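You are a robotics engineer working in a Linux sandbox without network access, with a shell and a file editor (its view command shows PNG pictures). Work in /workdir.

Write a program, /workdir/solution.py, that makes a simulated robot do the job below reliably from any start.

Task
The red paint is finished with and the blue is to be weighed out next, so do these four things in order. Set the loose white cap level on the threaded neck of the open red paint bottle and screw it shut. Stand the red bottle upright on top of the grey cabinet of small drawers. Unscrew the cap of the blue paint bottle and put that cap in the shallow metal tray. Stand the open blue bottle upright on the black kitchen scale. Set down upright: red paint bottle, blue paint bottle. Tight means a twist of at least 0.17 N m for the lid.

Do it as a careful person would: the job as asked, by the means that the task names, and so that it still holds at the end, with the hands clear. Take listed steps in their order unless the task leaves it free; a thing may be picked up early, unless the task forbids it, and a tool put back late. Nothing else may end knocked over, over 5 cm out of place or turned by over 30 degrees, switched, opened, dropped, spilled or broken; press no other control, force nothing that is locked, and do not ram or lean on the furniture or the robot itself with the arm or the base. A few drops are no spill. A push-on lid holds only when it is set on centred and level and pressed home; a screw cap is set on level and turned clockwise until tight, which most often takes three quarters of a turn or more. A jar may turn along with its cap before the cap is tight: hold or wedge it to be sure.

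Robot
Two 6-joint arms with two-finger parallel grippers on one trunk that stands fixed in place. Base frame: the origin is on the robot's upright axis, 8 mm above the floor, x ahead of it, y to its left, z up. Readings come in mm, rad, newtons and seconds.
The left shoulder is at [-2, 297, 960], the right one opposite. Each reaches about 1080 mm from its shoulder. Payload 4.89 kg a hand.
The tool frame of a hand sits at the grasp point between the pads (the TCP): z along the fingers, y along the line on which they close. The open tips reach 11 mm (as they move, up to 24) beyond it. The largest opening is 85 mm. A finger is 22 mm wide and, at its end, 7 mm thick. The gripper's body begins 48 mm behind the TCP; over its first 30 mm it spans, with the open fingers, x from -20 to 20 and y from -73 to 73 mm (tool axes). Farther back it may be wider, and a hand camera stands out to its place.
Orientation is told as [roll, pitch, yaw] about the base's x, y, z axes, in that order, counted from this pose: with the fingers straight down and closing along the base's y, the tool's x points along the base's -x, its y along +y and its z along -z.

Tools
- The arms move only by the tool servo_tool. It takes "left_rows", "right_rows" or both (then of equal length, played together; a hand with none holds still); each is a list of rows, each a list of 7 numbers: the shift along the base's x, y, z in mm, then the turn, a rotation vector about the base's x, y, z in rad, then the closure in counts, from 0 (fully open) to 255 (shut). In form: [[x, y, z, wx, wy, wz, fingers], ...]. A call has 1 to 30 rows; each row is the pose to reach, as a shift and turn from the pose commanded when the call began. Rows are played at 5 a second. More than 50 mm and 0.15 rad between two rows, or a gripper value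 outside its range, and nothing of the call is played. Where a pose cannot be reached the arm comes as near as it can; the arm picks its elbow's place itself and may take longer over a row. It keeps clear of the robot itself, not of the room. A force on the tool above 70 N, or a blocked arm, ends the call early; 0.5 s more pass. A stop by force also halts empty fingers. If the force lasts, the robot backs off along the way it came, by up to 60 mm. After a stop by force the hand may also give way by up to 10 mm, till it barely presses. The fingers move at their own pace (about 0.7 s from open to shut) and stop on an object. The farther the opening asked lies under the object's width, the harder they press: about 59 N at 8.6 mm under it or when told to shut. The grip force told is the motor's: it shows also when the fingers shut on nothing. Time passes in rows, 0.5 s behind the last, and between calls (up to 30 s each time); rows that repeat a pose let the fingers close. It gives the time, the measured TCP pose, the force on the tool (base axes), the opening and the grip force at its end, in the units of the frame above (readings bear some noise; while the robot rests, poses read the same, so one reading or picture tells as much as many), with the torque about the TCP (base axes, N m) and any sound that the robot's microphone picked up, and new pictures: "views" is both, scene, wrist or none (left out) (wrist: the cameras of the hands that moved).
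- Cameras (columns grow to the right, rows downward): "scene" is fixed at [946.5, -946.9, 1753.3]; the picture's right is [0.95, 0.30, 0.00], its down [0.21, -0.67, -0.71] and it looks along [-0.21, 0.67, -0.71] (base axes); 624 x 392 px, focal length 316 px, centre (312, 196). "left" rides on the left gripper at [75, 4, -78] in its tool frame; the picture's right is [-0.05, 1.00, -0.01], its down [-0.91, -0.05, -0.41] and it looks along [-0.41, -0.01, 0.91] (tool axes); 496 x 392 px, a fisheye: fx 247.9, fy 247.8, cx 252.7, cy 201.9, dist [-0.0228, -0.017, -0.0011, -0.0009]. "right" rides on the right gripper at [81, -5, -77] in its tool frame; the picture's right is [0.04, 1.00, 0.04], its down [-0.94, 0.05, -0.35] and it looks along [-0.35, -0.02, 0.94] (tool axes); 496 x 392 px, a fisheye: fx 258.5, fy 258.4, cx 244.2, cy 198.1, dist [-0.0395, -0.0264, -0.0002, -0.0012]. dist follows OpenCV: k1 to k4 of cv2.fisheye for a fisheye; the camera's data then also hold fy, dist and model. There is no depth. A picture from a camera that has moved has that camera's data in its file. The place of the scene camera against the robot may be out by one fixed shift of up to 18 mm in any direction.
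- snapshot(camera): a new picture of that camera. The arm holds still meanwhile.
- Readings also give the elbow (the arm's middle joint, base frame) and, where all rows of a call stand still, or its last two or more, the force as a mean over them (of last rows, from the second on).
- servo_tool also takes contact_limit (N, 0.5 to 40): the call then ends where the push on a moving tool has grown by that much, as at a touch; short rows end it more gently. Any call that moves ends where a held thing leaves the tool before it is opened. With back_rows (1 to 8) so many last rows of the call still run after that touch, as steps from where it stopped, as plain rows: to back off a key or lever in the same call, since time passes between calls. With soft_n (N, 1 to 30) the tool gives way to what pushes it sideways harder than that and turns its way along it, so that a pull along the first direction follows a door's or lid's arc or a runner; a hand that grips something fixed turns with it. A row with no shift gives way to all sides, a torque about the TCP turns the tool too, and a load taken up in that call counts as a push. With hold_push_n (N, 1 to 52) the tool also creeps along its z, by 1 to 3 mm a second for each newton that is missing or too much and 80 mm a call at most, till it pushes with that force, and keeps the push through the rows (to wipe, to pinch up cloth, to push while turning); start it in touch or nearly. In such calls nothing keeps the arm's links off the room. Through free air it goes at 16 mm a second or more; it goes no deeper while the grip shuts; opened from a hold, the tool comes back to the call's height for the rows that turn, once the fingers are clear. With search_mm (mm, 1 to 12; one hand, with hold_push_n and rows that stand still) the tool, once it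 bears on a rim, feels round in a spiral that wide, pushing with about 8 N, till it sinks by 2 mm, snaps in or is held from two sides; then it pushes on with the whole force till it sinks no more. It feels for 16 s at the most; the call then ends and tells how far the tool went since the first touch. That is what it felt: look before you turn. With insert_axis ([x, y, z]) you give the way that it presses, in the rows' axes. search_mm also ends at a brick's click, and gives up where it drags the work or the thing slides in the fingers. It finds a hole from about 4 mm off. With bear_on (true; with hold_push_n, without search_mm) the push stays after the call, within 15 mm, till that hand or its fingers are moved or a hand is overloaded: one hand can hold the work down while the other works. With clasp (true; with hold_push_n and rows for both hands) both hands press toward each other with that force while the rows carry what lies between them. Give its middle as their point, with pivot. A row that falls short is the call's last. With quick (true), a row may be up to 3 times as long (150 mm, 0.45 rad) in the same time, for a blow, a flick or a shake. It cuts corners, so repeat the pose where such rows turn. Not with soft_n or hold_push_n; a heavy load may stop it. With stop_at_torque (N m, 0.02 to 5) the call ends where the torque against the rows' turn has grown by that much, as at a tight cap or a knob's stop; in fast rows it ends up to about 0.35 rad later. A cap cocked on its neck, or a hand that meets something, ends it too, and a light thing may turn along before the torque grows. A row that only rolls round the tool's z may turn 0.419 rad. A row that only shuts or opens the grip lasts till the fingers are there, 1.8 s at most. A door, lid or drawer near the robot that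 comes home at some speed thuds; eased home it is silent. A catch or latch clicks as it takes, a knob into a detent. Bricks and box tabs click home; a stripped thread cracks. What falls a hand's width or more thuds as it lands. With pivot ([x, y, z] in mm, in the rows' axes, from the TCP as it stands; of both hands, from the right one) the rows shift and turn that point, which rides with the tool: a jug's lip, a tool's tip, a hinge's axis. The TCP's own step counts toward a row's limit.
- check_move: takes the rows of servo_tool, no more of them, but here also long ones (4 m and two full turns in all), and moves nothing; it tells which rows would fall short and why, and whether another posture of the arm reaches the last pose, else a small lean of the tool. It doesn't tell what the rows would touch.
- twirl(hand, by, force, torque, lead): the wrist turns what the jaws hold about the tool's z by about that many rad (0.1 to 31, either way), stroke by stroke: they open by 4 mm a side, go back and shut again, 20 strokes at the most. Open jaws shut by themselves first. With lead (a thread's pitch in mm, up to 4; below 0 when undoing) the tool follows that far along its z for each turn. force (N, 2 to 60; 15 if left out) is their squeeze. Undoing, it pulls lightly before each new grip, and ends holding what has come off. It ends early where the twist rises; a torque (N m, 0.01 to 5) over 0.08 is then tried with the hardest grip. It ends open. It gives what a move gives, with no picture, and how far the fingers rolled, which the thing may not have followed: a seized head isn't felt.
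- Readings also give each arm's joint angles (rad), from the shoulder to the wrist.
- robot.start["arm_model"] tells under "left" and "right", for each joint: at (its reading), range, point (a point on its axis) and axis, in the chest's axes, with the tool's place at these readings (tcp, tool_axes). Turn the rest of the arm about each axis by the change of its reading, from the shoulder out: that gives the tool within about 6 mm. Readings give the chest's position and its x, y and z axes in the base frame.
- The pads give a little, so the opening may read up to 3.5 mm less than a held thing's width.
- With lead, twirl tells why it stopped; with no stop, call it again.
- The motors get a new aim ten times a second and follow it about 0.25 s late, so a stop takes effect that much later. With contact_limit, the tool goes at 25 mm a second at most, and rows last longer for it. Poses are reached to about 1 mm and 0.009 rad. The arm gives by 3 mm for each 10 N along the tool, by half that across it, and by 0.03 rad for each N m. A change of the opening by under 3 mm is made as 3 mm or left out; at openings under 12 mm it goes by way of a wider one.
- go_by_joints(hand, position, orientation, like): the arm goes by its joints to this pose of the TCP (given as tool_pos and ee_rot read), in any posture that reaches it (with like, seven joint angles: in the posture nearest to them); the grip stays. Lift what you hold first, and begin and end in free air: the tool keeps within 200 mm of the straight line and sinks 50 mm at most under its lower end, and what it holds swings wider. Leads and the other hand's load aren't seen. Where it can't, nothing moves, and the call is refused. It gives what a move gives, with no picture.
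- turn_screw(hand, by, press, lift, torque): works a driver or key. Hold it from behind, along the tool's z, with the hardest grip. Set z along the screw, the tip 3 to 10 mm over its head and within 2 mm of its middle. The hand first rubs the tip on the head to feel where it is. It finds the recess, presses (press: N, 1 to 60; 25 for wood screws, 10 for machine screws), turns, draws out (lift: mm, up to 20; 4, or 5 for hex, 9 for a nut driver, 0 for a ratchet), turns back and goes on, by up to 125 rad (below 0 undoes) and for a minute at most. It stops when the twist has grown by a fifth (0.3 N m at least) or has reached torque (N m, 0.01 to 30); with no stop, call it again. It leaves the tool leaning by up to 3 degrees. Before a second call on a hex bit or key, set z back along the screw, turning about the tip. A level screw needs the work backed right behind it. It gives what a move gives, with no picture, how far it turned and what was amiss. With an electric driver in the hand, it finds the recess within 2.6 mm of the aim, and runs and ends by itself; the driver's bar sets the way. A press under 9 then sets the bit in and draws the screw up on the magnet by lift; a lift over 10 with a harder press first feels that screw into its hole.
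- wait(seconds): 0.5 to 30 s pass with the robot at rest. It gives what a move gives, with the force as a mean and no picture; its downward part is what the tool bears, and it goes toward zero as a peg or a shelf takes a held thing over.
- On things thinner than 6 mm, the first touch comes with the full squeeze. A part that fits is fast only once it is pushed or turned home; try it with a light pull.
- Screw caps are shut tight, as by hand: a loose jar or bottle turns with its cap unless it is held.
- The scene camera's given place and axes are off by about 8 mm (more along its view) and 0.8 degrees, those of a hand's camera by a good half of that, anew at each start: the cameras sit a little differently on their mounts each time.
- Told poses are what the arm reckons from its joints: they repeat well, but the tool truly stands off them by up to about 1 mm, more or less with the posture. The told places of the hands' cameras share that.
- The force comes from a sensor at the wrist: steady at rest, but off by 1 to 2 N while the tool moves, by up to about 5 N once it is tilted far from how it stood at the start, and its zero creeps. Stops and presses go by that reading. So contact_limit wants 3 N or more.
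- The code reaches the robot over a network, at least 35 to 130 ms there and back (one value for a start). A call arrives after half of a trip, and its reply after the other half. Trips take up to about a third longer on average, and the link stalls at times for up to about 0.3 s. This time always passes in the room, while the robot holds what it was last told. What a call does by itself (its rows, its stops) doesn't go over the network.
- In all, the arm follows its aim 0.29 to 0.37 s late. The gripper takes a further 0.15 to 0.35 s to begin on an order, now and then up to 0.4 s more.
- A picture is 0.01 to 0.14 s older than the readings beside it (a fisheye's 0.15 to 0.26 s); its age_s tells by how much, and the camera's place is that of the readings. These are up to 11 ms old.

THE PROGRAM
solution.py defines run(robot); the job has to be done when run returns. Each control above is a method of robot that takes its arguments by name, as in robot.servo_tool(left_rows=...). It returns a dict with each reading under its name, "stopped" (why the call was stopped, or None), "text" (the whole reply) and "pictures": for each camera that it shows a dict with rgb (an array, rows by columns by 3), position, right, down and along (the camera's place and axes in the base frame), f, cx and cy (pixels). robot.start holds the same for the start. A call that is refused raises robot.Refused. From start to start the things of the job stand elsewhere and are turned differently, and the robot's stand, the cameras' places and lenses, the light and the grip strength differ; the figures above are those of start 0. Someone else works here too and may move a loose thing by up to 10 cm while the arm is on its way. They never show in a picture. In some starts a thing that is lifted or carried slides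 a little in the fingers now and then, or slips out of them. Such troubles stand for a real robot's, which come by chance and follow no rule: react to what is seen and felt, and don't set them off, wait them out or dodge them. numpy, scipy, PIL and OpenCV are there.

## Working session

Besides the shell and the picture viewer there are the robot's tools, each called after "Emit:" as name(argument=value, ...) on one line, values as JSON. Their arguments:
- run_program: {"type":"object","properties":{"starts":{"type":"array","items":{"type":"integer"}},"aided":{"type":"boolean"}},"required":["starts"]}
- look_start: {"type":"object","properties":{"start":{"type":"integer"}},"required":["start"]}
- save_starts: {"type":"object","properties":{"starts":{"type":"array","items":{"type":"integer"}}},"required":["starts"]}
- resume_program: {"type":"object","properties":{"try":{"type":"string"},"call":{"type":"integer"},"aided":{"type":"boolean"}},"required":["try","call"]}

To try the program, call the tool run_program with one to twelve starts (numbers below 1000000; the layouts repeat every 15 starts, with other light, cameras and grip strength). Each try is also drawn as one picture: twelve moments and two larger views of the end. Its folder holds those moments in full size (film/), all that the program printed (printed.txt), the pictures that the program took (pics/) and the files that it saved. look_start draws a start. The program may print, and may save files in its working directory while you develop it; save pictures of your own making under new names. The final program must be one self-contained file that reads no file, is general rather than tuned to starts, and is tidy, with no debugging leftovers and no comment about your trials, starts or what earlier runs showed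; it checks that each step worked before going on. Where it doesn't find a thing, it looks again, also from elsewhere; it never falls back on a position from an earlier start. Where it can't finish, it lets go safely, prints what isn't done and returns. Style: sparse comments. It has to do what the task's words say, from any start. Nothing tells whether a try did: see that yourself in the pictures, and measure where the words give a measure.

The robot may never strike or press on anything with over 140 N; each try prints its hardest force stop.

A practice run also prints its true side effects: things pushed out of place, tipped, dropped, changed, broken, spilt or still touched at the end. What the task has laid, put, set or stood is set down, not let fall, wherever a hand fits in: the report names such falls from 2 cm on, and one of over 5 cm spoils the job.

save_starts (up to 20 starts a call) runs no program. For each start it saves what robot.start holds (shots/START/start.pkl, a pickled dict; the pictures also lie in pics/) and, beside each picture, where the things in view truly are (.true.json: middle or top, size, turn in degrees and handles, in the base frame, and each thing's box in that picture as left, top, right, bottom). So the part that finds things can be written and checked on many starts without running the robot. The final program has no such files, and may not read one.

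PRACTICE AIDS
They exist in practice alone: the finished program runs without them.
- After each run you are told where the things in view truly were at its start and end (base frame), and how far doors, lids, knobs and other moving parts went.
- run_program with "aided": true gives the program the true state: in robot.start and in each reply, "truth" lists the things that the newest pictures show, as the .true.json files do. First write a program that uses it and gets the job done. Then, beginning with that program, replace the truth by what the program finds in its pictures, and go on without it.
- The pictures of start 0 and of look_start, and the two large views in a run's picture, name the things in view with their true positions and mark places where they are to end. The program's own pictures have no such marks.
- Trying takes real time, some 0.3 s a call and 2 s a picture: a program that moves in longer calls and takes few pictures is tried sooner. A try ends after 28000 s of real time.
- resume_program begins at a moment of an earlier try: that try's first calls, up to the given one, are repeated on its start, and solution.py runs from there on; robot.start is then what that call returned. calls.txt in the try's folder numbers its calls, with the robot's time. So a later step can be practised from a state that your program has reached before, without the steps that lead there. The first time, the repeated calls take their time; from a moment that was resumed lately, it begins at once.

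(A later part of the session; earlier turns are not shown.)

View /workdir/tmp/m.png

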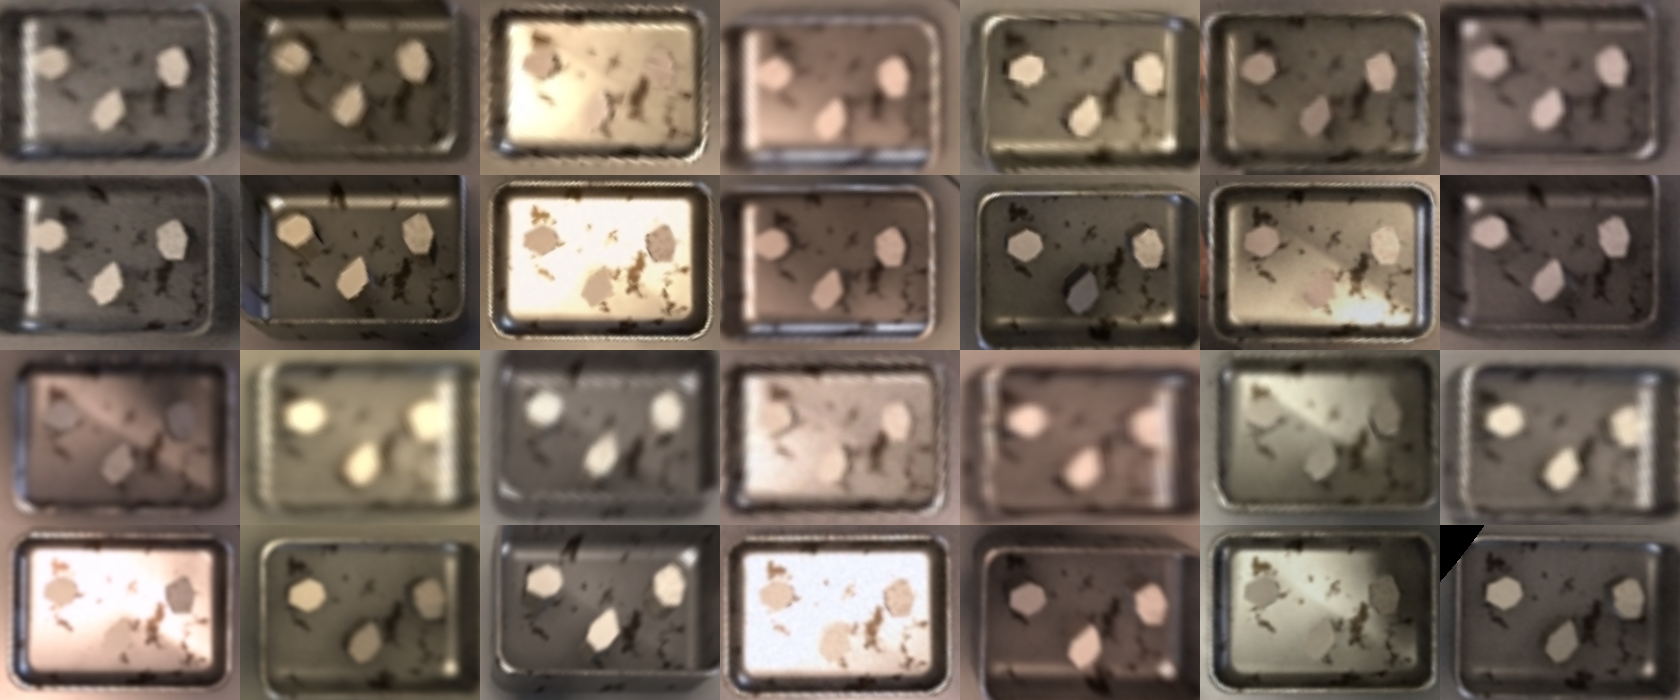

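```bash
cd /workdir; wc -l src/*.py; cat build.sh; cat dev/hook.py
```

```text
   97 src/10_head.py
  279 src/20_arm.py
   88 src/30_view.py
  121 src/40_find.py
  141 src/45_round.py
  167 src/50_bench.py
  289 src/60_job.py
 1182 total
#!/bin/bash
cd /workdir
python3 - "$@" <<'PY'
import glob, sys
parts = [open(f).read().strip("\n") for f in sorted(glob.glob("src/*.py")) + sys.argv[1:]]
open("solution.py", "w").write("\n\n\n".join(parts) + "\n")
PY
python3 -m py_compile solution.py && wc -l solution.py
import traceback as _tb, time as _time
np.set_printoptions(precision=1, suppress=True, linewidth=200)
_call, _LOG = Rig.call, open("log.txt", "w")
TRUTH = {}


def _logged(self, tool, **arguments):
    where = [f.name for f in _tb.extract_stack()[:-1] if f.filename.endswith("solution.py")][2:]
    self.count = getattr(self, "count", 0) + 1
    try:
        reply = _call(self, tool, **arguments)
    except Trouble as t:
        print(self.count, tool, "REFUSED", t, file=_LOG, flush=True)
        raise
    hand = arguments.get("hand") or ("left" if "left_rows" in arguments else "right")
    r = self.reply
    a = lambda k: np.array(r[f"{hand}_{k}"])
    extra = {k: v for k, v in arguments.items() if not k.endswith("rows") and k not in ("like", "orientation", "position", "hand")}
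    print(self.count, f"t{r['time']:.0f}", ">".join(w for w in where if w not in ("play", "follow")), hand[0], tool[:5], len(arguments.get(hand + "_rows", [])), extra or "",
          a("tool_pos"), "w", a("grip_width"), "gf", a("finger_force"), "F", a("ft_force"), "Mz", a("moment")[2], "STOP " + reply["stopped"] if reply.get("stopped") else "", file=_LOG)
    text = " | ".join(l for l in reply["text"].split("\n") if l.strip() and not l.startswith(("left_", "right_", "chest", "time", "picture", "left joints allow", "right joints allow")))
    if text:
        print("    TEXT", text[:500], file=_LOG)
    if not reply.get("stopped") and tool == "servo_tool" and "hold_push_n" not in arguments:
        arm = self.arms[hand]
        goal = arm.aim + arguments[hand + "_rows"][-1][:3]
        if norm(goal - a("tool_pos")) > 2.5:
            print("    SHORT", goal, np.round(a("joint angles"), 2).tolist(), a("ee_rot"), file=_LOG)
    if reply.get("pictures"):
        for t in reply.get("truth", []):
            if t["name"] in ("red paint bottle", "blue paint bottle", "lid", "scrap tray", "kitchen scale"):
                key = t["name"] + (str(int(t["centre"][2] > 860)) if t["name"] == "lid" else "")
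                if TRUTH.get(key) != (t["centre"], t["tilt"]):
                    TRUTH[key] = (t["centre"], t["tilt"])
                    print("    truth", t["name"], t["centre"], "tilt", t["tilt"], file=_LOG)
    _LOG.flush()
    return reply


Rig.call = _logged
_spot = Bench.spot


def _spot_logged(self, name, views, middle=None):
    ok = _spot(self, name, views, middle)
    s = self.solids.get(name)
    print("    spot", name, ok, s.foot if s else "", {k: (b.foot.round().tolist(), round(b.hue), b.capped, round(b.quality, 2)) for k, b in self.bottles().items()} if name == "bottles" else round(getattr(s, "quality", 0), 2), file=_LOG, flush=True)
    return ok


Bench.spot = _spot_logged
```

```bash
cd /workdir; cat src/10_head.py src/20_arm.py
```

```text
"""Cap the red paint and stand it on the cabinet; uncap the blue paint and stand it on the scale.

One hand fetches, carries and turns; the other holds each bottle on the counter meanwhile.
A pose is [x, y, z, heading, lean, roll]: the fingers lean from straight down toward the
heading, and at roll 0 the hand's camera trails behind them. Units are mm, rad, N and N m.
"""
from dataclasses import dataclass, replace
from itertools import product

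import cv2
import numpy as np
from scipy.optimize import least_squares, minimize
from scipy.spatial.transform import Rotation

UP = np.array([0.0, 0.0, 1.0])
DOWN = np.diag([-1.0, 1.0, -1.0])
FULL_OPENING = 85.3
HEADINGS = np.arange(-12, 12) * np.pi / 12


class Trouble(Exception):
    """A step did not work out."""


def norm(v):
    return np.linalg.norm(v, axis=-1)


def wrap(angle):
    return (angle + np.pi) % (2 * np.pi) - np.pi


def level(angle):
    """Horizontal unit vectors."""
    return np.stack([np.cos(angle), np.sin(angle), np.zeros_like(angle)], -1)


def grid(*axes):
    return np.array(list(product(*axes)), float)


def tool_axes(pose):
    return Rotation.from_euler("ZYZ", np.asarray(pose)[..., 3:] * [1, -1, 1]).as_matrix() @ DOWN


def shifted(pose, shift):
    moved = np.array(pose, float)
    moved[..., :3] += shift
    return moved


def backed(pose, distance):
    return shifted(pose, -distance * tool_axes(pose)[..., 2])


def poses_at(point, angles):
    return np.hstack([np.broadcast_to(point, (len(angles), 3)), angles])


def tightness(room, wanted=20):
    """The cost of having only this much room."""
    return np.where(room > 0, 3 * np.maximum(0, 1 - room / wanted) ** 2, 1000)


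def tip_reach(opening):
    return 24.0 - 13.0 * (opening / FULL_OPENING) ** 3


@dataclass
class Solid:
    """An upright box or cylinder, given by the middle of its foot."""
    foot: np.ndarray
    height: float
    half: tuple = (0.0, 0.0)
    yaw: float = 0.0
    radius: float = 0.0
    margin: float = 8.0

    @property
    def axes(self):
        return np.array([level(self.yaw), level(self.yaw + np.pi / 2), UP])

    def at(self, local):
        return self.foot + np.asarray(local) @ self.axes

    def local(self, points):
        return (points - self.foot) @ self.axes.T

    def outside(self, points):
        """Signed distance from the outline as seen from above."""
        d = np.abs(self.local(points)[..., :2]) - self.half
        return norm(np.maximum(d, 0)) + np.minimum(d.max(-1), 0) - self.radius

    def distance(self, points):
        side = self.outside(points)
        rise = np.abs(points[..., 2] - self.foot[2] - self.height / 2) - self.height / 2
        return np.hypot(np.maximum(side, 0), np.maximum(rise, 0)) + np.minimum(np.maximum(side, rise), 0)
class Arm:
    """Kinematics, clearance and motion of one arm."""

    def __init__(self, rig, name):
        self.rig, self.name = rig, name
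        start = rig.reply
        model = start["arm_model"][name]
        chest = np.array(start["chest position"])
        points, axes = np.array(model["point"]) + chest, np.array(model["axis"])
        self.base, self.sign = points[0], axes[0][2]
        self.limits = np.delete(model["range"], 2, 0)
        self.offsets = (points[[1, 3, 5]] - self.base) @ axes[1]
        self.upper = norm(np.cross(points[3] - points[1], axes[1]))
        self.fore = norm(np.cross(points[4] - points[3], axes[1]))
        wrist = points[5] + axes[5] * ((points[6] - points[5]) @ axes[5])
        self.link, self.hand = norm(wrist - points[5]), norm(model["tcp"] + chest - wrist)
        self.aim, self.aim_axes = self.position, self.axes
        self.camera = (start["pictures"][name]["position"] - self.aim) @ self.axes
        self.gaze = start["pictures"][name]["along"] @ self.axes
        self.pose = np.r_[self.aim, np.arctan2(-self.axes[1, 0], -self.axes[0, 0]), 0, 0]
        self.flipped = False
        self.opening = FULL_OPENING
        self.load = np.zeros((0, 4))

    def reading(self, what):
        return np.array(self.rig.reply[f"{self.name}_{what}"], float)

    @property
    def position(self):
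        return self.reading("tool_pos")

    @property
    def axes(self):
        return Rotation.from_euler("xyz", self.reading("ee_rot")).as_matrix() @ DOWN

    @property
    def width(self):
        return float(self.reading("grip_width"))

    @property
    def joints(self):
        return np.delete(self.reading("joint angles"), 2)

    def solve(self, poses, flipped=None):
        """Joint angles for these poses, and how far each pose stays from the arm's limits."""
        axes = tool_axes(poses)
        wrist = poses[:, :3] - axes[:, :, 2] * self.hand - self.base
        out = np.sqrt(np.maximum(norm(wrist[:, :2]) ** 2 - self.offsets[2] ** 2, 1))
        swing = np.arctan2(wrist[:, 1], wrist[:, 0]) - np.arctan2(self.offsets[2], out)
        m = Rotation.from_rotvec(-swing[:, None] * UP).as_matrix() @ axes @ DOWN
        pitch = np.arctan2(m[:, 0, 2], m[:, 2, 2])
        sway = -np.arcsin(np.clip(m[:, 1, 2], -1, 1))
        spin = np.arctan2(m[:, 1, 0], m[:, 1, 1])
        if self.flipped if flipped is None else flipped:
            pitch, sway, spin = pitch + np.pi, np.pi - sway, spin + np.pi
        r, h = out - self.link * np.cos(pitch), wrist[:, 2] + self.link * np.sin(pitch)
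        bend = (r * r + h * h - self.upper ** 2 - self.fore ** 2) / (2 * self.upper * self.fore)
        elbow = np.arccos(np.clip(bend, -1, 1))
        lift = np.arctan2(r, h) - np.arctan2(self.fore * np.sin(elbow), self.upper + self.fore * np.cos(elbow))
        middle = self.limits[3].mean()
        q = np.stack([wrap(self.sign * swing), lift, elbow, wrap(lift + elbow - pitch - middle) + middle,
                      wrap(np.pi / 2 - self.sign * sway), wrap(-self.sign * spin)], -1)
        spare = np.minimum(q - self.limits[:, 0], self.limits[:, 1] - q) - [0.1, 0.1, 0.12, 0.1, 0.1, 0.04]
        return q, np.min([spare.min(-1), np.abs(np.cos(sway)) - 0.3, (out - 130) / 200], axis=0)

    def hand_spheres(self, opening):
        tip, y = tip_reach(opening), opening / 2
        finger = [(x, y + dy, tip - dz, r) for x in (-6, 6)
                  for dy, dz, r in ((5, 6, 6), (7, 14, 7), (8, 25, 8), (12, 38, 10))]
        finger += [(0, y + 20, tip - 46, 14), (0, 50, -66, 23), (0, 17, -70, 22)]
        body = [(0, 0, -112, 39), (0, 0, -150, 41), (0, 0, -195, 41), (-41, 0, -79, 17), (-41, 0, -94, 17),
                (*(self.camera - 11 * self.gaze), 23), (50, 0, -105, 16)]
        return np.vstack([finger, np.multiply(finger, [1, -1, 1, 1]), body])

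    def link_spheres(self, q):
        """Spheres round the links, from the base out, and the tool's place and axes."""
        swing = self.sign * q[:, 0]
        out, side = level(swing), level(swing + np.pi / 2)

        def along(angle):
            return out * np.sin(angle)[:, None] + UP * np.cos(angle)[:, None]

        upper, fore = self.upper * along(q[:, 1]), self.fore * along(q[:, 1] + q[:, 2])
        pitch = q[:, 1] + q[:, 2] - q[:, 3]
        link = self.link * along(pitch + np.pi / 2)
        turn = np.stack([pitch, self.sign * (np.pi / 2 - q[:, 4]), -self.sign * q[:, 5]], -1)
        axes = (Rotation.from_rotvec(swing[:, None] * UP) * Rotation.from_euler("YXZ", turn)).as_matrix() @ DOWN
        shoulder, elbow, end = (self.base + side * offset for offset in self.offsets)
        elbow, end = elbow + upper, end + upper + fore
        spheres = [(self.base + 0 * out, 68), (self.base + 0 * out - 90 * UP, 70)]
        spheres += [(shoulder + upper * k, r) for k, r in ((0, 70), (.2, 50), (.4, 48), (.6, 48), (.8, 50), (1, 70))]
        spheres += [(elbow + fore * k, r) for k, r in ((0, 68), (.2, 45), (.35, 42), (.5, 42), (.65, 42), (.8, 42), (1, 52))]
        spheres += [((elbow + fore + end) / 2, 44), (end, 54), (end + link / 2, 44), (end + link, 54)]
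        centres = np.stack([centre for centre, _ in spheres], 1)
        return centres, np.array([r for _, r in spheres], float), end + link + axes[:, :, 2] * self.hand, axes

    def spheres(self, q, opening, load):
        centres, radii, tcp, axes = self.link_spheres(q)
        hand = np.vstack([self.hand_spheres(opening), load])
        return np.concatenate([centres, tcp[:, None] + hand[:, :3] @ axes.transpose(0, 2, 1)], 1), np.r_[radii, hand[:, 3]]

    def body(self):
        centres, radii = self.spheres(self.joints[None], self.width, self.load[:0])
        return centres[0], radii

    def joint_clearance(self, q, ignore=(), opening=None, load=None, others=None):
        centres, radii = self.spheres(q, max(self.opening, self.width) if opening is None else opening,
                                      self.load if load is None else load)
        gap = np.full(len(q), np.inf)
        for name, solid in self.rig.solids.items():
            if name not in ignore:
                gap = np.minimum(gap, (solid.distance(centres[:, 3:]) - radii[3:]).min(1) - solid.margin)
        for hand, links, margin in ((18, np.s_[:7], 10), (19, np.s_[13:15], 32)):
            own = norm(centres[:, hand:, None] - centres[:, None, links]) - radii[hand:, None] - radii[links]
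            gap = np.minimum(gap, own.min((1, 2)) - margin)
        for centre, radius in zip(*(others or self.rig.partner(self).body())):
            gap = np.minimum(gap, (norm(centres - centre) - radii).min(1) - radius - 3)
        return gap

    def clearance(self, poses, flipped=None, **conditions):
        """Room to spare at each pose; far below zero where it is out of reach."""
        q, spare = self.solve(poses, flipped)
        gap = np.where(spare > 0, 6 + 120 * spare, -1000)
        if (spare > 0).any():
            gap[spare > 0] = np.minimum(gap[spare > 0], self.joint_clearance(q[spare > 0], **conditions))
        return gap

    def effort(self, poses):
        return np.abs(self.solve(poses)[0] - self.joints) @ [1, 1, 1, 0.5, 0.5, 0.3]

    @staticmethod
    def sample(stops, step):
        path = [stops[0][None]]
        for a, b in zip(stops, stops[1:]):
            turn = np.hypot(abs(b[3] - a[3]) + abs(b[5] - a[5]), b[4] - a[4])
            count = max(1, int(np.ceil(max(norm(b[:3] - a[:3]), 330 * turn) / step)))
            path.append(np.linspace(a, b, count + 1)[1:])
        return np.vstack(path)

    def route(self, goal, **conditions):
        """The cheapest clear way to the goal: straight, over the top, or round by the robot's side."""
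        start, ways = self.pose, []
        for turns in (0, -1, 1):
            end = np.array(goal, float)
            end[3] = start[3] + wrap(end[3] - start[3]) + 2 * np.pi * turns
            spin = self.solve(self.sample([start, end], 40))[0][:, 5]
            if turns and abs(end[3] - start[3]) > 6.2:
                continue
            penalty = 1000 * (np.abs(np.diff(spin)).max() > 3)
            ways.append((penalty, [start, end]))
            home = self.base + level(np.arctan2(*((start + end)[:2] / 2 - self.base[:2])[::-1])) * 480
            for rise in (25, 70, 130, 200, 300):
                top = max(min(start[2], end[2]) + rise, start[2], end[2])
                a, b = shifted(start, UP * (top - start[2])), shifted(end, UP * (top - end[2]))
                ways.append((penalty, [start, a, b, end]))
                for pull in (0.5, 1.0):
                    mid = (a + b) / 2
                    mid[:2] += pull * (home[:2] - mid[:2])
                    ways += [(penalty, [start, a, mid, b, end]), (penalty, [start, mid, end]),
                             (penalty, [start, a, mid, end]), (penalty, [start, mid, b, end])]
        paths = [self.sample(stops, 14) for _, stops in ways]
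        floor = self.clearance(np.array([start, goal]), **conditions)
        best, best_cost = None, np.inf
        for cost, i in sorted((penalty + len(path), i) for i, ((penalty, _), path) in enumerate(zip(ways, paths))):
            if cost >= best_cost:
                break
            q, spare = self.solve(paths[i])
            if spare[1:].min() <= min(0, spare[0] - 0.01) or np.abs(np.diff(q, axis=0)).max() > 0.45:
                continue
            gap = self.joint_clearance(q, **conditions)
            steps = np.arange(len(q))
            wanted = np.minimum(25, np.minimum(floor[0] + 4 * steps, floor[1] + 4 * steps[::-1]))
            cost += 2 * max(0, (wanted - gap).max())
            if (gap >= np.minimum(0, max(floor[0], -30) - 2 + steps // 2)).all() and cost < best_cost:
                best, best_cost = ways[i][1], cost
        return best

    def play(self, poses, **options):
        """Send one call's worth of poses and keep track of the commanded pose."""
        poses = np.array(poses)
        axes = tool_axes(poses)
        turns = Rotation.from_matrix(axes @ self.aim_axes.T).as_rotvec()
        closure = np.full((len(poses), 1), np.clip(255 * (1 - self.opening / FULL_OPENING), 0, 255))
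        rows = np.hstack([poses[:, :3] - self.aim, turns, closure])
        stopped = self.rig.call("servo_tool", **{self.name + "_rows": rows.tolist()}, **options)["stopped"]
        self.pose, self.aim, self.aim_axes = poses[-1], poses[-1, :3], axes[-1]
        if stopped or "hold_push_n" in options or norm(self.position - self.aim) > 4:
            misses = norm(poses[:, :3] - self.position) + 100 * norm((axes - self.axes).reshape(-1, 9))
            self.pose = poses[misses.argmin()]
            self.resync()
        return stopped

    def resync(self):
        self.aim, self.aim_axes = self.position, self.axes
        error = Rotation.from_matrix(tool_axes(self.pose).T @ self.axes).as_rotvec()
        self.pose = np.r_[self.aim, self.pose[3:]]
        if abs(error[2]) > 0.02:
            self.pose[5 if self.pose[4] else 3] -= error[2]

    def follow(self, stops, step=32, **options):
        """Go through the stops with an eased start and end; returns why it was cut short, if it was."""
        fine = self.sample([self.pose] + [b for a, b in zip([self.pose] + stops, stops) if norm(b - a) > 1e-6], step / 4)
        last = len(fine) - 1
        marks = [min(1, last)]
        while marks[-1] < last:
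            marks.append(marks[-1] + min(4, len(marks) + 1, (last - marks[-1] + 1) // 2))
        for part in np.array_split(fine[marks], -(-len(marks) // 26)):
            stopped = self.play(part, **options)
            if stopped or norm(self.position - part[-1, :3]) > 4:
                return stopped
        return None

    def line(self, goal, step=20, **options):
        goal = np.array(goal, float)
        goal[3] = self.pose[3] + wrap(goal[3] - self.pose[3])
        stopped = self.follow([goal], step, **options)
        if stopped or norm(self.position - goal[:3]) > 6:
            raise Trouble(f"the {self.name} hand was stopped: {stopped}")

    def travel(self, goals, costs=(0,), **conditions):
        """Go to the cheapest of these poses that can be reached by a clear way, and return it."""
        goals = np.atleast_2d(goals)
        for i in np.argsort(costs)[:12]:
            stops = self.route(goals[i], **conditions) if costs[i] < 100 else None
            if stops:
                stopped = self.follow(stops[1:])
                if stopped:
                    raise Trouble(f"the {self.name} hand was stopped: {stopped}")
                if norm(self.position - goals[i, :3]) < 4:
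                    return self.pose.copy()
        raise Trouble(f"the {self.name} hand has no clear way")

    def feel(self, shift, force=4):
        """Creep along the shift; True if something was touched."""
        count = int(np.clip(norm(shift) / 1.5, 2, 30))
        stopped = self.play(np.linspace(self.pose, shifted(self.pose, shift), count + 1)[1:], contact_limit=force)
        if stopped and "force on the tool changed" not in stopped:
            raise Trouble(f"the {self.name} hand was stopped: {stopped}")
        return bool(stopped)

    def grip(self, opening):
        self.opening = opening
        self.play([self.pose])
        return self.width

    def flip_to(self, pose):
        """Swing the wrist over into its other posture."""
        q = self.solve(pose[None], flipped=True)[0][0]
        angles = Rotation.from_matrix(tool_axes(pose) @ DOWN).as_euler("xyz")
        self.rig.call("go_by_joints", hand=self.name, position=pose[:3].tolist(), orientation=angles.tolist(),
                      like=np.insert(q, 2, 0).tolist())
        if np.abs(self.joints - q).max() > 0.1:
            raise Trouble(f"the {self.name} wrist did not swing over")
        self.flipped, self.pose, self.aim, self.aim_axes = True, pose, pose[:3], tool_axes(pose)


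class Rig:
    """The robot, its last readings, and the solids that its arms must keep clear of."""

    def __init__(self, robot):
        self.robot, self.reply = robot, robot.start
        self.arms = {name: Arm(self, name) for name in ("left", "right")}
        self.solids = {"shelf": Solid(np.array([40.0, 0, 750]), 50, (140, 550), margin=10),
                       "mast": Solid(np.array([-60.0, 0, 800]), 900, radius=30, margin=10)}

    def partner(self, arm):
        return next(other for other in self.arms.values() if other is not arm)

    def bodies(self):
        centres, radii = zip(*(arm.body() for arm in self.arms.values()))
        return np.vstack(centres), np.concatenate(radii)

    def call(self, tool, **arguments):
        try:
            reply = getattr(self.robot, tool)(**arguments)
        except self.robot.Refused as refusal:
            raise Trouble(f"{tool} was refused: {refusal}") from None
        self.reply = {**self.reply, **reply}
        return reply
```

```bash
cd /workdir; cat src/30_view.py src/40_find.py src/45_round.py
```

```text
class View:
    """One picture with its camera. The mount is a correction to the camera's told place."""

    def __init__(self, picture, bodies, mount):
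        self.rgb = np.asarray(picture["rgb"], np.float32)
        self.shade = np.log(self.rgb + 15)
        self.told = np.array([picture[key] for key in ("position", "right", "down", "along")], float)
        self.focal = np.array([picture["f"], picture.get("fy", picture["f"])])
        self.centre = np.array([picture["cx"], picture["cy"]])
        self.lens = np.r_[picture["dist"][::-1], 1] if picture.get("model") == "fisheye" else None
        self.mount = mount
        self.depth = self.free_depth(bodies)
        self.edge_maps = {}
        self.chroma = None

    @property
    def position(self):
        return self.told[0] + self.mount[:3] @ self.told[1:]

    @property
    def axes(self):
        return Rotation.from_rotvec(self.mount[3:]).as_matrix() @ self.told[1:]

    def project(self, points):
        v = (points - self.position) @ self.axes.T
        if self.lens is None:
            return self.centre + self.focal * v[..., :2] / np.maximum(v[..., 2:], 1e-3)
        r = np.hypot(v[..., :1], v[..., 1:2]) + 1e-9
        angle = np.arctan2(r, v[..., 2:])
        return self.centre + self.focal * v[..., :2] / r * angle * np.polyval(self.lens, np.minimum(angle, 1.3) ** 2)

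    def rays(self, pixels):
        m = (pixels - self.centre) / self.focal
        r = norm(m)[..., None] + 1e-9
        angle = np.arctan(r)
        for _ in range(0 if self.lens is None else 8):
            angle = r / np.polyval(self.lens, np.minimum(angle, 1.3) ** 2)
        return np.concatenate([m / r * np.sin(angle), np.cos(angle)], -1) @ self.axes

    def free_depth(self, bodies):
        """How far each pixel sees before the robot, or the rim of the lens, is in the way."""
        rows, columns = self.rgb.shape[:2]
        pixels = np.stack(np.meshgrid(np.arange(0, columns, 4), np.arange(0, rows, 4)), -1) + 1.5
        rays, depth = self.rays(pixels), np.full(pixels.shape[:2], 1e4, np.float32)
        for centre, radius in zip(*bodies):
            offset = centre - self.position
            if norm(offset) > radius + 25:
                ahead = rays @ offset
                hit = (ahead > 0) & (offset @ offset - ahead ** 2 < (radius + 2) ** 2)
                depth[hit] = np.minimum(depth[hit], ahead[hit])
        if self.lens is not None:
            depth[norm(pixels - self.centre) > 0.485 * columns] = 0
        return cv2.resize(depth, (columns, rows), interpolation=cv2.INTER_NEAREST)

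    def read(self, image, points):
        """The image's values at these points; NaN where they are out of sight."""
        pixels = self.project(points).reshape(-1, 2).astype(np.float32)
        count = len(pixels)
        pixels = np.resize(pixels, (-(-count // 1000), 1000, 2))
        values = cv2.remap(image, pixels, None, cv2.INTER_LINEAR, borderMode=cv2.BORDER_REPLICATE)
        values = values.reshape(-1, *image.shape[2:])[:count].reshape(points.shape[:-1] + image.shape[2:])
        depth = cv2.remap(self.depth, pixels, None, cv2.INTER_NEAREST).ravel()[:count]
        values[depth.reshape(points.shape[:-1]) < norm(points - self.position)] = np.nan
        return values

    def balance(self, points):
        """Work out each pixel's saturation and hue, taking these points for grey."""
        grey = self.read(self.rgb, points)
        grey = grey[np.isfinite(grey[:, 0])]
        rgb = cv2.GaussianBlur(self.rgb, None, 0.6) / (np.median(grey, 0) + 1 if len(grey) > 10 else [145, 130, 120])
        self.chroma = np.float32(rgb @ level(np.arange(3) * 2 * np.pi / 3)[:, :2] / (rgb.max(-1, keepdims=True) + 0.05))

    def edges(self, blur):
        """Edge strength and doubled direction, so that the two sides of a line add up."""
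        if blur not in self.edge_maps:
            shade = cv2.GaussianBlur(self.shade, None, 0.8)
            slope = cv2.Sobel(shade, -1, 1, 0) + 1j * cv2.Sobel(shade, -1, 0, 1)
            size = (np.abs(slope) ** 2).mean(-1)
            doubled = (slope ** 2).mean(-1) / (np.sqrt(size + 0.01) * (np.sqrt(size) + 0.4))
            self.edge_maps[blur] = cv2.GaussianBlur(np.float32(np.dstack([doubled.real, doubled.imag])), None, blur)
        return self.edge_maps[blur]

    def edge_match(self, dashes, blur):
        """How well the picture's edges run along these short lines, from -1 to 1."""
        ends = self.project(dashes)
        way = (ends[..., 1, :] - ends[..., 0, :]) @ [1, 1j] + 1e-9
        edge = self.read(self.edges(blur), dashes[..., 0, :]) @ [1, 1j]
        return -np.real(edge * np.conj(way) / way)
COUNTER, COUNTER_HEIGHT = (498, 210), 800
CABINET, CABINET_HEIGHT = (197, 80), 300
SCALE, SCALE_HEIGHT = (85, 110), 18
TRAY, TRAY_HEIGHT = (58, 41), 22


def placed(points, places):
    """A model's points, stood at each [x, y, z, yaw]."""
    turns = Rotation.from_rotvec(places[:, 3:4] * UP).inv().as_matrix()
    return (places[:, None, :3] + points.reshape(-1, 3) @ turns).reshape(len(places), *points.shape)


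def dashed(lines, step):
    dashes = []
    for a, b in np.array(lines, float):
        count = int(np.ceil(norm(b - a) / step))
        dashes += [(p, p + (b - a) / norm(b - a)) for p in a + (np.arange(count)[:, None] + 0.5) / count * (b - a)]
    return np.array(dashes)


def seen_mean(values):
    """The mean over the views that see something; 0 where none does."""
    values = np.array(values)
    return np.nansum(values, 0) / np.maximum(np.isfinite(values).sum(0), 1)


def scored(score, places):
    return np.concatenate([score(part) for part in np.array_split(places, len(places) // 2000 + 1)])


def climb(score, place, steps, rounds=4):
    """The best place near this one and its score, by ever finer lattices."""
    offsets = grid(*[np.arange(-2, 3) * step if step else [0] for step in steps])
    for _ in range(rounds):
        scores = score(place + offsets)
        place, offsets = place + offsets[scores.argmax()], offsets / 2
    return place, scores.max()


def peaks(places, scores, count, apart):
    best = []
    for _ in range(count):
        best.append(places[scores.argmax()])
        scores = np.where(norm(places[:, :2] - best[-1][:2]) < apart, -np.inf, scores)
    return best


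def cabinet_score(views, step, blur):
    (w, d), h = CABINET, CABINET_HEIGHT
    lines = [[(u, -d, 0), (u, -d, h)] for u in np.linspace(-w, w, 5)]
    lines += [[(-w, -d, z), (w, -d, z)] for z in np.linspace(0, h, 5)] + [[(-w, d, h), (w, d, h)]]
    for u in (-w, w):
        lines += [[(u, -d, z), (u, d, z)] for z in (0, h)] + [[(u, d, 0), (u, d, h)]]
    model = dashed(lines, step)
    faces = np.array([(0, -1, 0), (0, 0, 1), (-1, 0, 0), (1, 0, 0)])
    levels = np.array([d, h, w, w])
    on_face = np.abs(model[:, 0] @ faces.T - levels) < 0.1

    def score(places):
        dashes, total = placed(model, places), 0
        normals = placed(faces, places) - places[:, None, :3]
        for view in views:
            facing = np.einsum("cfi,ci->cf", normals, view.position - places[:, :3]) > levels + 40
            total += (np.nan_to_num(view.edge_match(dashes, blur)) * (facing @ on_face.T)).mean(-1)
        return total / len(views)
    return score


def find_cabinet(views, places):
    """The best of these places for the cabinet, refined, and its score."""
    rough, fine = cabinet_score(views, 100, 3), cabinet_score(views, 25, 1.2)
    guesses = [climb(rough, place, (8, 8, 0, 0.04), 2)[0] for place in peaks(places, scored(rough, places), 15, 40)]
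    return max((climb(fine, place, (5, 5, 5, 0.015), 3) for place in guesses), key=lambda fit: fit[1])


def outline_score(views, lines, blur):
    """Scores places by how well every one of the lines shows there."""
    model = np.array([dashed([line], norm(np.subtract(*line)) / 7.5) for line in lines])

    def score(places):
        dashes = placed(model, places)
        seen = seen_mean([view.edge_match(dashes, blur) for view in views]).mean(-1)
        return np.sqrt(np.maximum(seen, 0)).mean(-1) ** 2
    return score


def find_counter(views, cabinet):
    """The middle of the counter's top; the cabinet stands at its back."""
    w, d = COUNTER
    lines = [[(u, -d, 0), (u, 0, 0)] for u in (-w, w)]
    lines += [[(0, v, 0), (u, v, 0)] for u in (-w, w) for v in (-d, 21 - d)]
    middles = cabinet.at(grid(np.arange(-320, 321, 5), np.arange(-150, -60, 5), [0]))
    places = np.c_[middles, np.full(len(middles), cabinet.yaw)]
    guess = places[scored(outline_score(views, lines, 2), places).argmax()]
    return climb(outline_score(views, lines, 1), guess, (3, 3, 0, 0.005), 2)[0]


def find_rectangle(views, feet, half, height):
    """The best place, with its score, for a flat thing with rounded corners."""
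    w, d = half
    lines = [[(u, 8 - d, height), (u, d - 8, height)] for u in (-w, w)]
    lines += [[(8 - w, v, height), (w - 8, v, height)] for v in (-d, d)]
    yaws = np.arange(0, np.pi, 0.2)
    places = np.c_[np.repeat(feet, len(yaws), 0), np.tile(yaws, len(feet))]
    rough, fine = outline_score(views, lines, 3), outline_score(views, lines, 1.2)
    guesses = peaks(places, scored(rough, places), 6, 15)
    return max((climb(fine, place, (4, 4, 0, 0.06), 3) for place in guesses), key=lambda fit: fit[1])


def find_scale(views, feet):
    """The scale, turned so that its display is at -y, or None."""
    place, score = find_rectangle(views, feet, SCALE, SCALE_HEIGHT)
    scale = Solid(place[:3], SCALE_HEIGHT, SCALE, place[3])
    patch = grid(np.arange(-24, 25, 6), [-6, 0, 6], [SCALE_HEIGHT])
    near, far = (seen_mean([view.read(view.shade, scale.at(patch + [0, v, 0])).mean() for view in views]) for v in (-86, 86))
    return replace(scale, yaw=scale.yaw + np.pi * (far > near)) if score > 0.3 and abs(near - far) > 0.25 else None


def find_tray(views, feet):
    place, score = find_rectangle(views, feet, TRAY, TRAY_HEIGHT)
    return Solid(place[:3], TRAY_HEIGHT, TRAY, place[3]) if score > 0.25 else None
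# Bodies of revolution: (from height, radius, to height, radius, shade); a shade of 0 is background.
BOTTLE = [(0, 16.5, 6.5, 17.3, 1), (6.5, 17.3, 30, 17.3, 0), (30, 17.3, 53, 17.3, 0), (53, 17.3, 71, 17.3, 1),
          (71, 17.3, 82, 8.7, 1), (82, 8.7, 98, 8.7, 1)]
CAPPED_BOTTLE = BOTTLE[:-1] + [(83, 12, 102, 12, 0)]
CAP = [(0, 12, 16, 12, 1), (16, 12, 16, 12, 2)]
CAP_HEIGHT = 16


@dataclass
class Bottle(Solid):
    colour: complex = 0
    capped: bool = True
    quality: float = 0.0

    @property
    def hue(self):
        return np.degrees(np.angle(self.colour))


def rings(shape, foot, axis):
    across = np.linalg.svd(axis[None])[2][1:]
    circle = level(np.arange(32) * np.pi / 16)[:, :2] @ across
    return np.array([np.vstack([foot + low * axis + a * circle, foot + high * axis + b * circle])
                     for low, a, high, b, _ in shape])


def likeness(view, image, shape, foot, axis, border):
    """A function that tells how much of the image round this place a body at a nearby place explains."""
    outline = view.project(rings(shape, foot, axis)).reshape(-1, 2)
    pad = max(4, border * view.focal[0] / norm(foot + shape[-1][2] / 2 * axis - view.position))
    low = np.maximum(outline.min(0) - pad, 0).astype(int)
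    high = np.minimum(outline.max(0) + pad, image.shape[1::-1]).astype(int)
    if (high - low).min() < 6:
        return lambda *place: 0.0
    window = np.s_[low[1]:high[1], low[0]:high[0]]
    near = np.zeros(image[window].shape[:2], np.uint8)
    hull = cv2.convexHull(np.int32(outline - low))
    cv2.polylines(cv2.fillConvexPoly(near, hull, 1), [hull], True, 1, int(2 * pad))
    used = (near > 0) & (view.depth[window] > norm(foot - view.position))
    if used.sum() < max(30, 0.3 * near.sum()):
        return lambda *place: 0.0
    y, x = np.divide(np.nonzero(used), np.array(used.shape)[:, None])
    ground = np.linalg.qr(np.stack([np.ones_like(x), x, y], -1))[0]
    values = cv2.GaussianBlur(image[window], None, 0.7)[used].reshape(len(x), -1)
    values = values - ground @ (ground.T @ values)
    zoom = int(np.clip(400 / (high - low).max(), 2, 6))

    def explained(foot, axis):
        canvas = np.zeros(np.multiply(used.shape, zoom), np.uint8)
        corners = np.int32(((view.project(rings(shape, foot, axis)) - low + 0.5) * zoom - 0.5) * 16)
        eye = (view.position - foot) @ axis
        for i in np.argsort([-abs(eye - (part[0] + part[2]) / 2) for part in shape]):
            cv2.fillConvexPoly(canvas, cv2.convexHull(corners[i]), shape[i][4], shift=4)
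        layers = [cv2.resize(np.float32(canvas == shade + 1), used.shape[::-1], interpolation=cv2.INTER_AREA)
                  for shade in range(max(part[4] for part in shape))]
        layers = np.stack([cv2.GaussianBlur(layer, None, 1.0)[used] for layer in layers], -1)
        layers = layers - ground @ (ground.T @ layers)
        return ((layers @ np.linalg.lstsq(layers, values, rcond=None)[0]) ** 2).sum() / ((values ** 2).sum() + 1e-9)
    return explained


def fit_round(pictures, shape, place, spreads, border=8):
    """Fit the parameters of place(), which gives a body's foot and axis, to (view, image) pairs."""
    def misfit(parameters):
        return -np.mean([judge(*place(parameters)) for judge in judges])

    spreads = np.array(spreads, float)
    judges = [likeness(view, image, shape, *place(0 * spreads), border + spreads[0]) for view, image in pictures]
    best = min(grid(*[np.linspace(-1, 1, 5 if len(spreads) < 3 else 3)] * len(spreads)) * spreads, key=misfit)
    for scale in (0.4, 0.1):
        judges = [likeness(view, image, shape, *place(best), border) for view, image in pictures]
        simplex = best + np.vstack([0 * spreads, np.diag(spreads * scale)])
        fit = minimize(misfit, best, method="Nelder-Mead",
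                       options=dict(initial_simplex=simplex, xatol=0.05, fatol=1e-3, maxfev=60 * len(spreads)))
        best = fit.x
    return (*place(best), -fit.fun)


def shows(view, points, solids):
    """True if the view sees all the points, past the robot and the solids."""
    points = np.atleast_2d(points)
    way = view.position - points
    sight = points + np.arange(10, 420, 10)[:, None, None] * way / np.maximum(norm(way), 420)[:, None]
    return np.isfinite(view.read(view.shade, points)).all() and all(solid.distance(sight).min() > 0 for solid in solids)


def paint_map(view, colour):
    own = view.chroma @ [1, 1j] / colour
    return np.float32(np.clip(own.real - 1.5 * np.abs(own.imag), 0.25, 0.8))


def stood(foot):
    return lambda shift: (foot + [*shift, 0], UP)


def find_bottles(views, feet, solids):
    """The paint bottles that stand on these feet, the clearest first."""
    core = grid([-5, 5], [-5, 5], [54, 62, 68])
    ring = 32 * level(np.arange(8) * np.pi / 4) + 62 * UP

    def colour(view, feet):
        return view.read(view.chroma, feet[..., None, :] + core).mean(-2) @ [1, 1j]

    def contrast(view):
        inner = colour(view, feet)
        outer = seen_mean(view.read(view.chroma, feet + ring[:, None])) @ [1, 1j]
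        return np.abs(inner) - np.maximum(0, np.real(outer * np.exp(-1j * np.angle(inner))))

    bottles = []
    for foot in peaks(feet, seen_mean([contrast(view) for view in views]), 10, 30):
        clear = [view for view in views if shows(view, foot + core, solids)]
        clear = sorted(clear, key=lambda view: norm(view.position - foot))[:2]
        colours = [colour(view, foot) for view in clear]
        if not clear or min(np.abs(colours)) < 0.12:
            continue
        pictures = [(view, paint_map(view, own)) for view, own in zip(clear, colours)]
        fits = [fit_round(pictures, shape, stood(foot), (8, 8)) for shape in (BOTTLE, CAPPED_BOTTLE)]
        capped = fits[1][2] > fits[0][2]
        foot, _, quality = fits[int(capped)]
        if quality > 0.55 and all(norm(foot - other.foot) > 25 for other in bottles):
            bottles.append(Bottle(foot, 102, radius=18, colour=np.mean(colours), capped=capped, quality=quality))
    return sorted(bottles, key=lambda bottle: -bottle.quality)


def find_cap(views, feet, solids):
    """The loose cap, or None."""
    angles = np.arange(12) * np.pi / 6
    rim = 12 * level(angles) + CAP_HEIGHT * UP
    model = np.stack([rim, rim + level(angles + np.pi / 2)], 1)

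    def score(feet):
        return seen_mean([view.edge_match(feet[:, None, None] + model, 1.2).mean(-1) for view in views])

    fits = []
    for foot in peaks(feet, scored(score, feet), 8, 15):
        clear = [view for view in views if shows(view, foot + rim, solids)]
        if clear:
            view = min(clear, key=lambda view: norm(view.position - foot))
            fits.append(fit_round([(view, view.shade)], CAP, stood(foot), (8, 8), 5))
    foot, _, quality = max(fits, key=lambda fit: fit[2], default=(None, None, 0))
    return Solid(foot, CAP_HEIGHT, radius=12, margin=3) if quality > 0.72 else None
```

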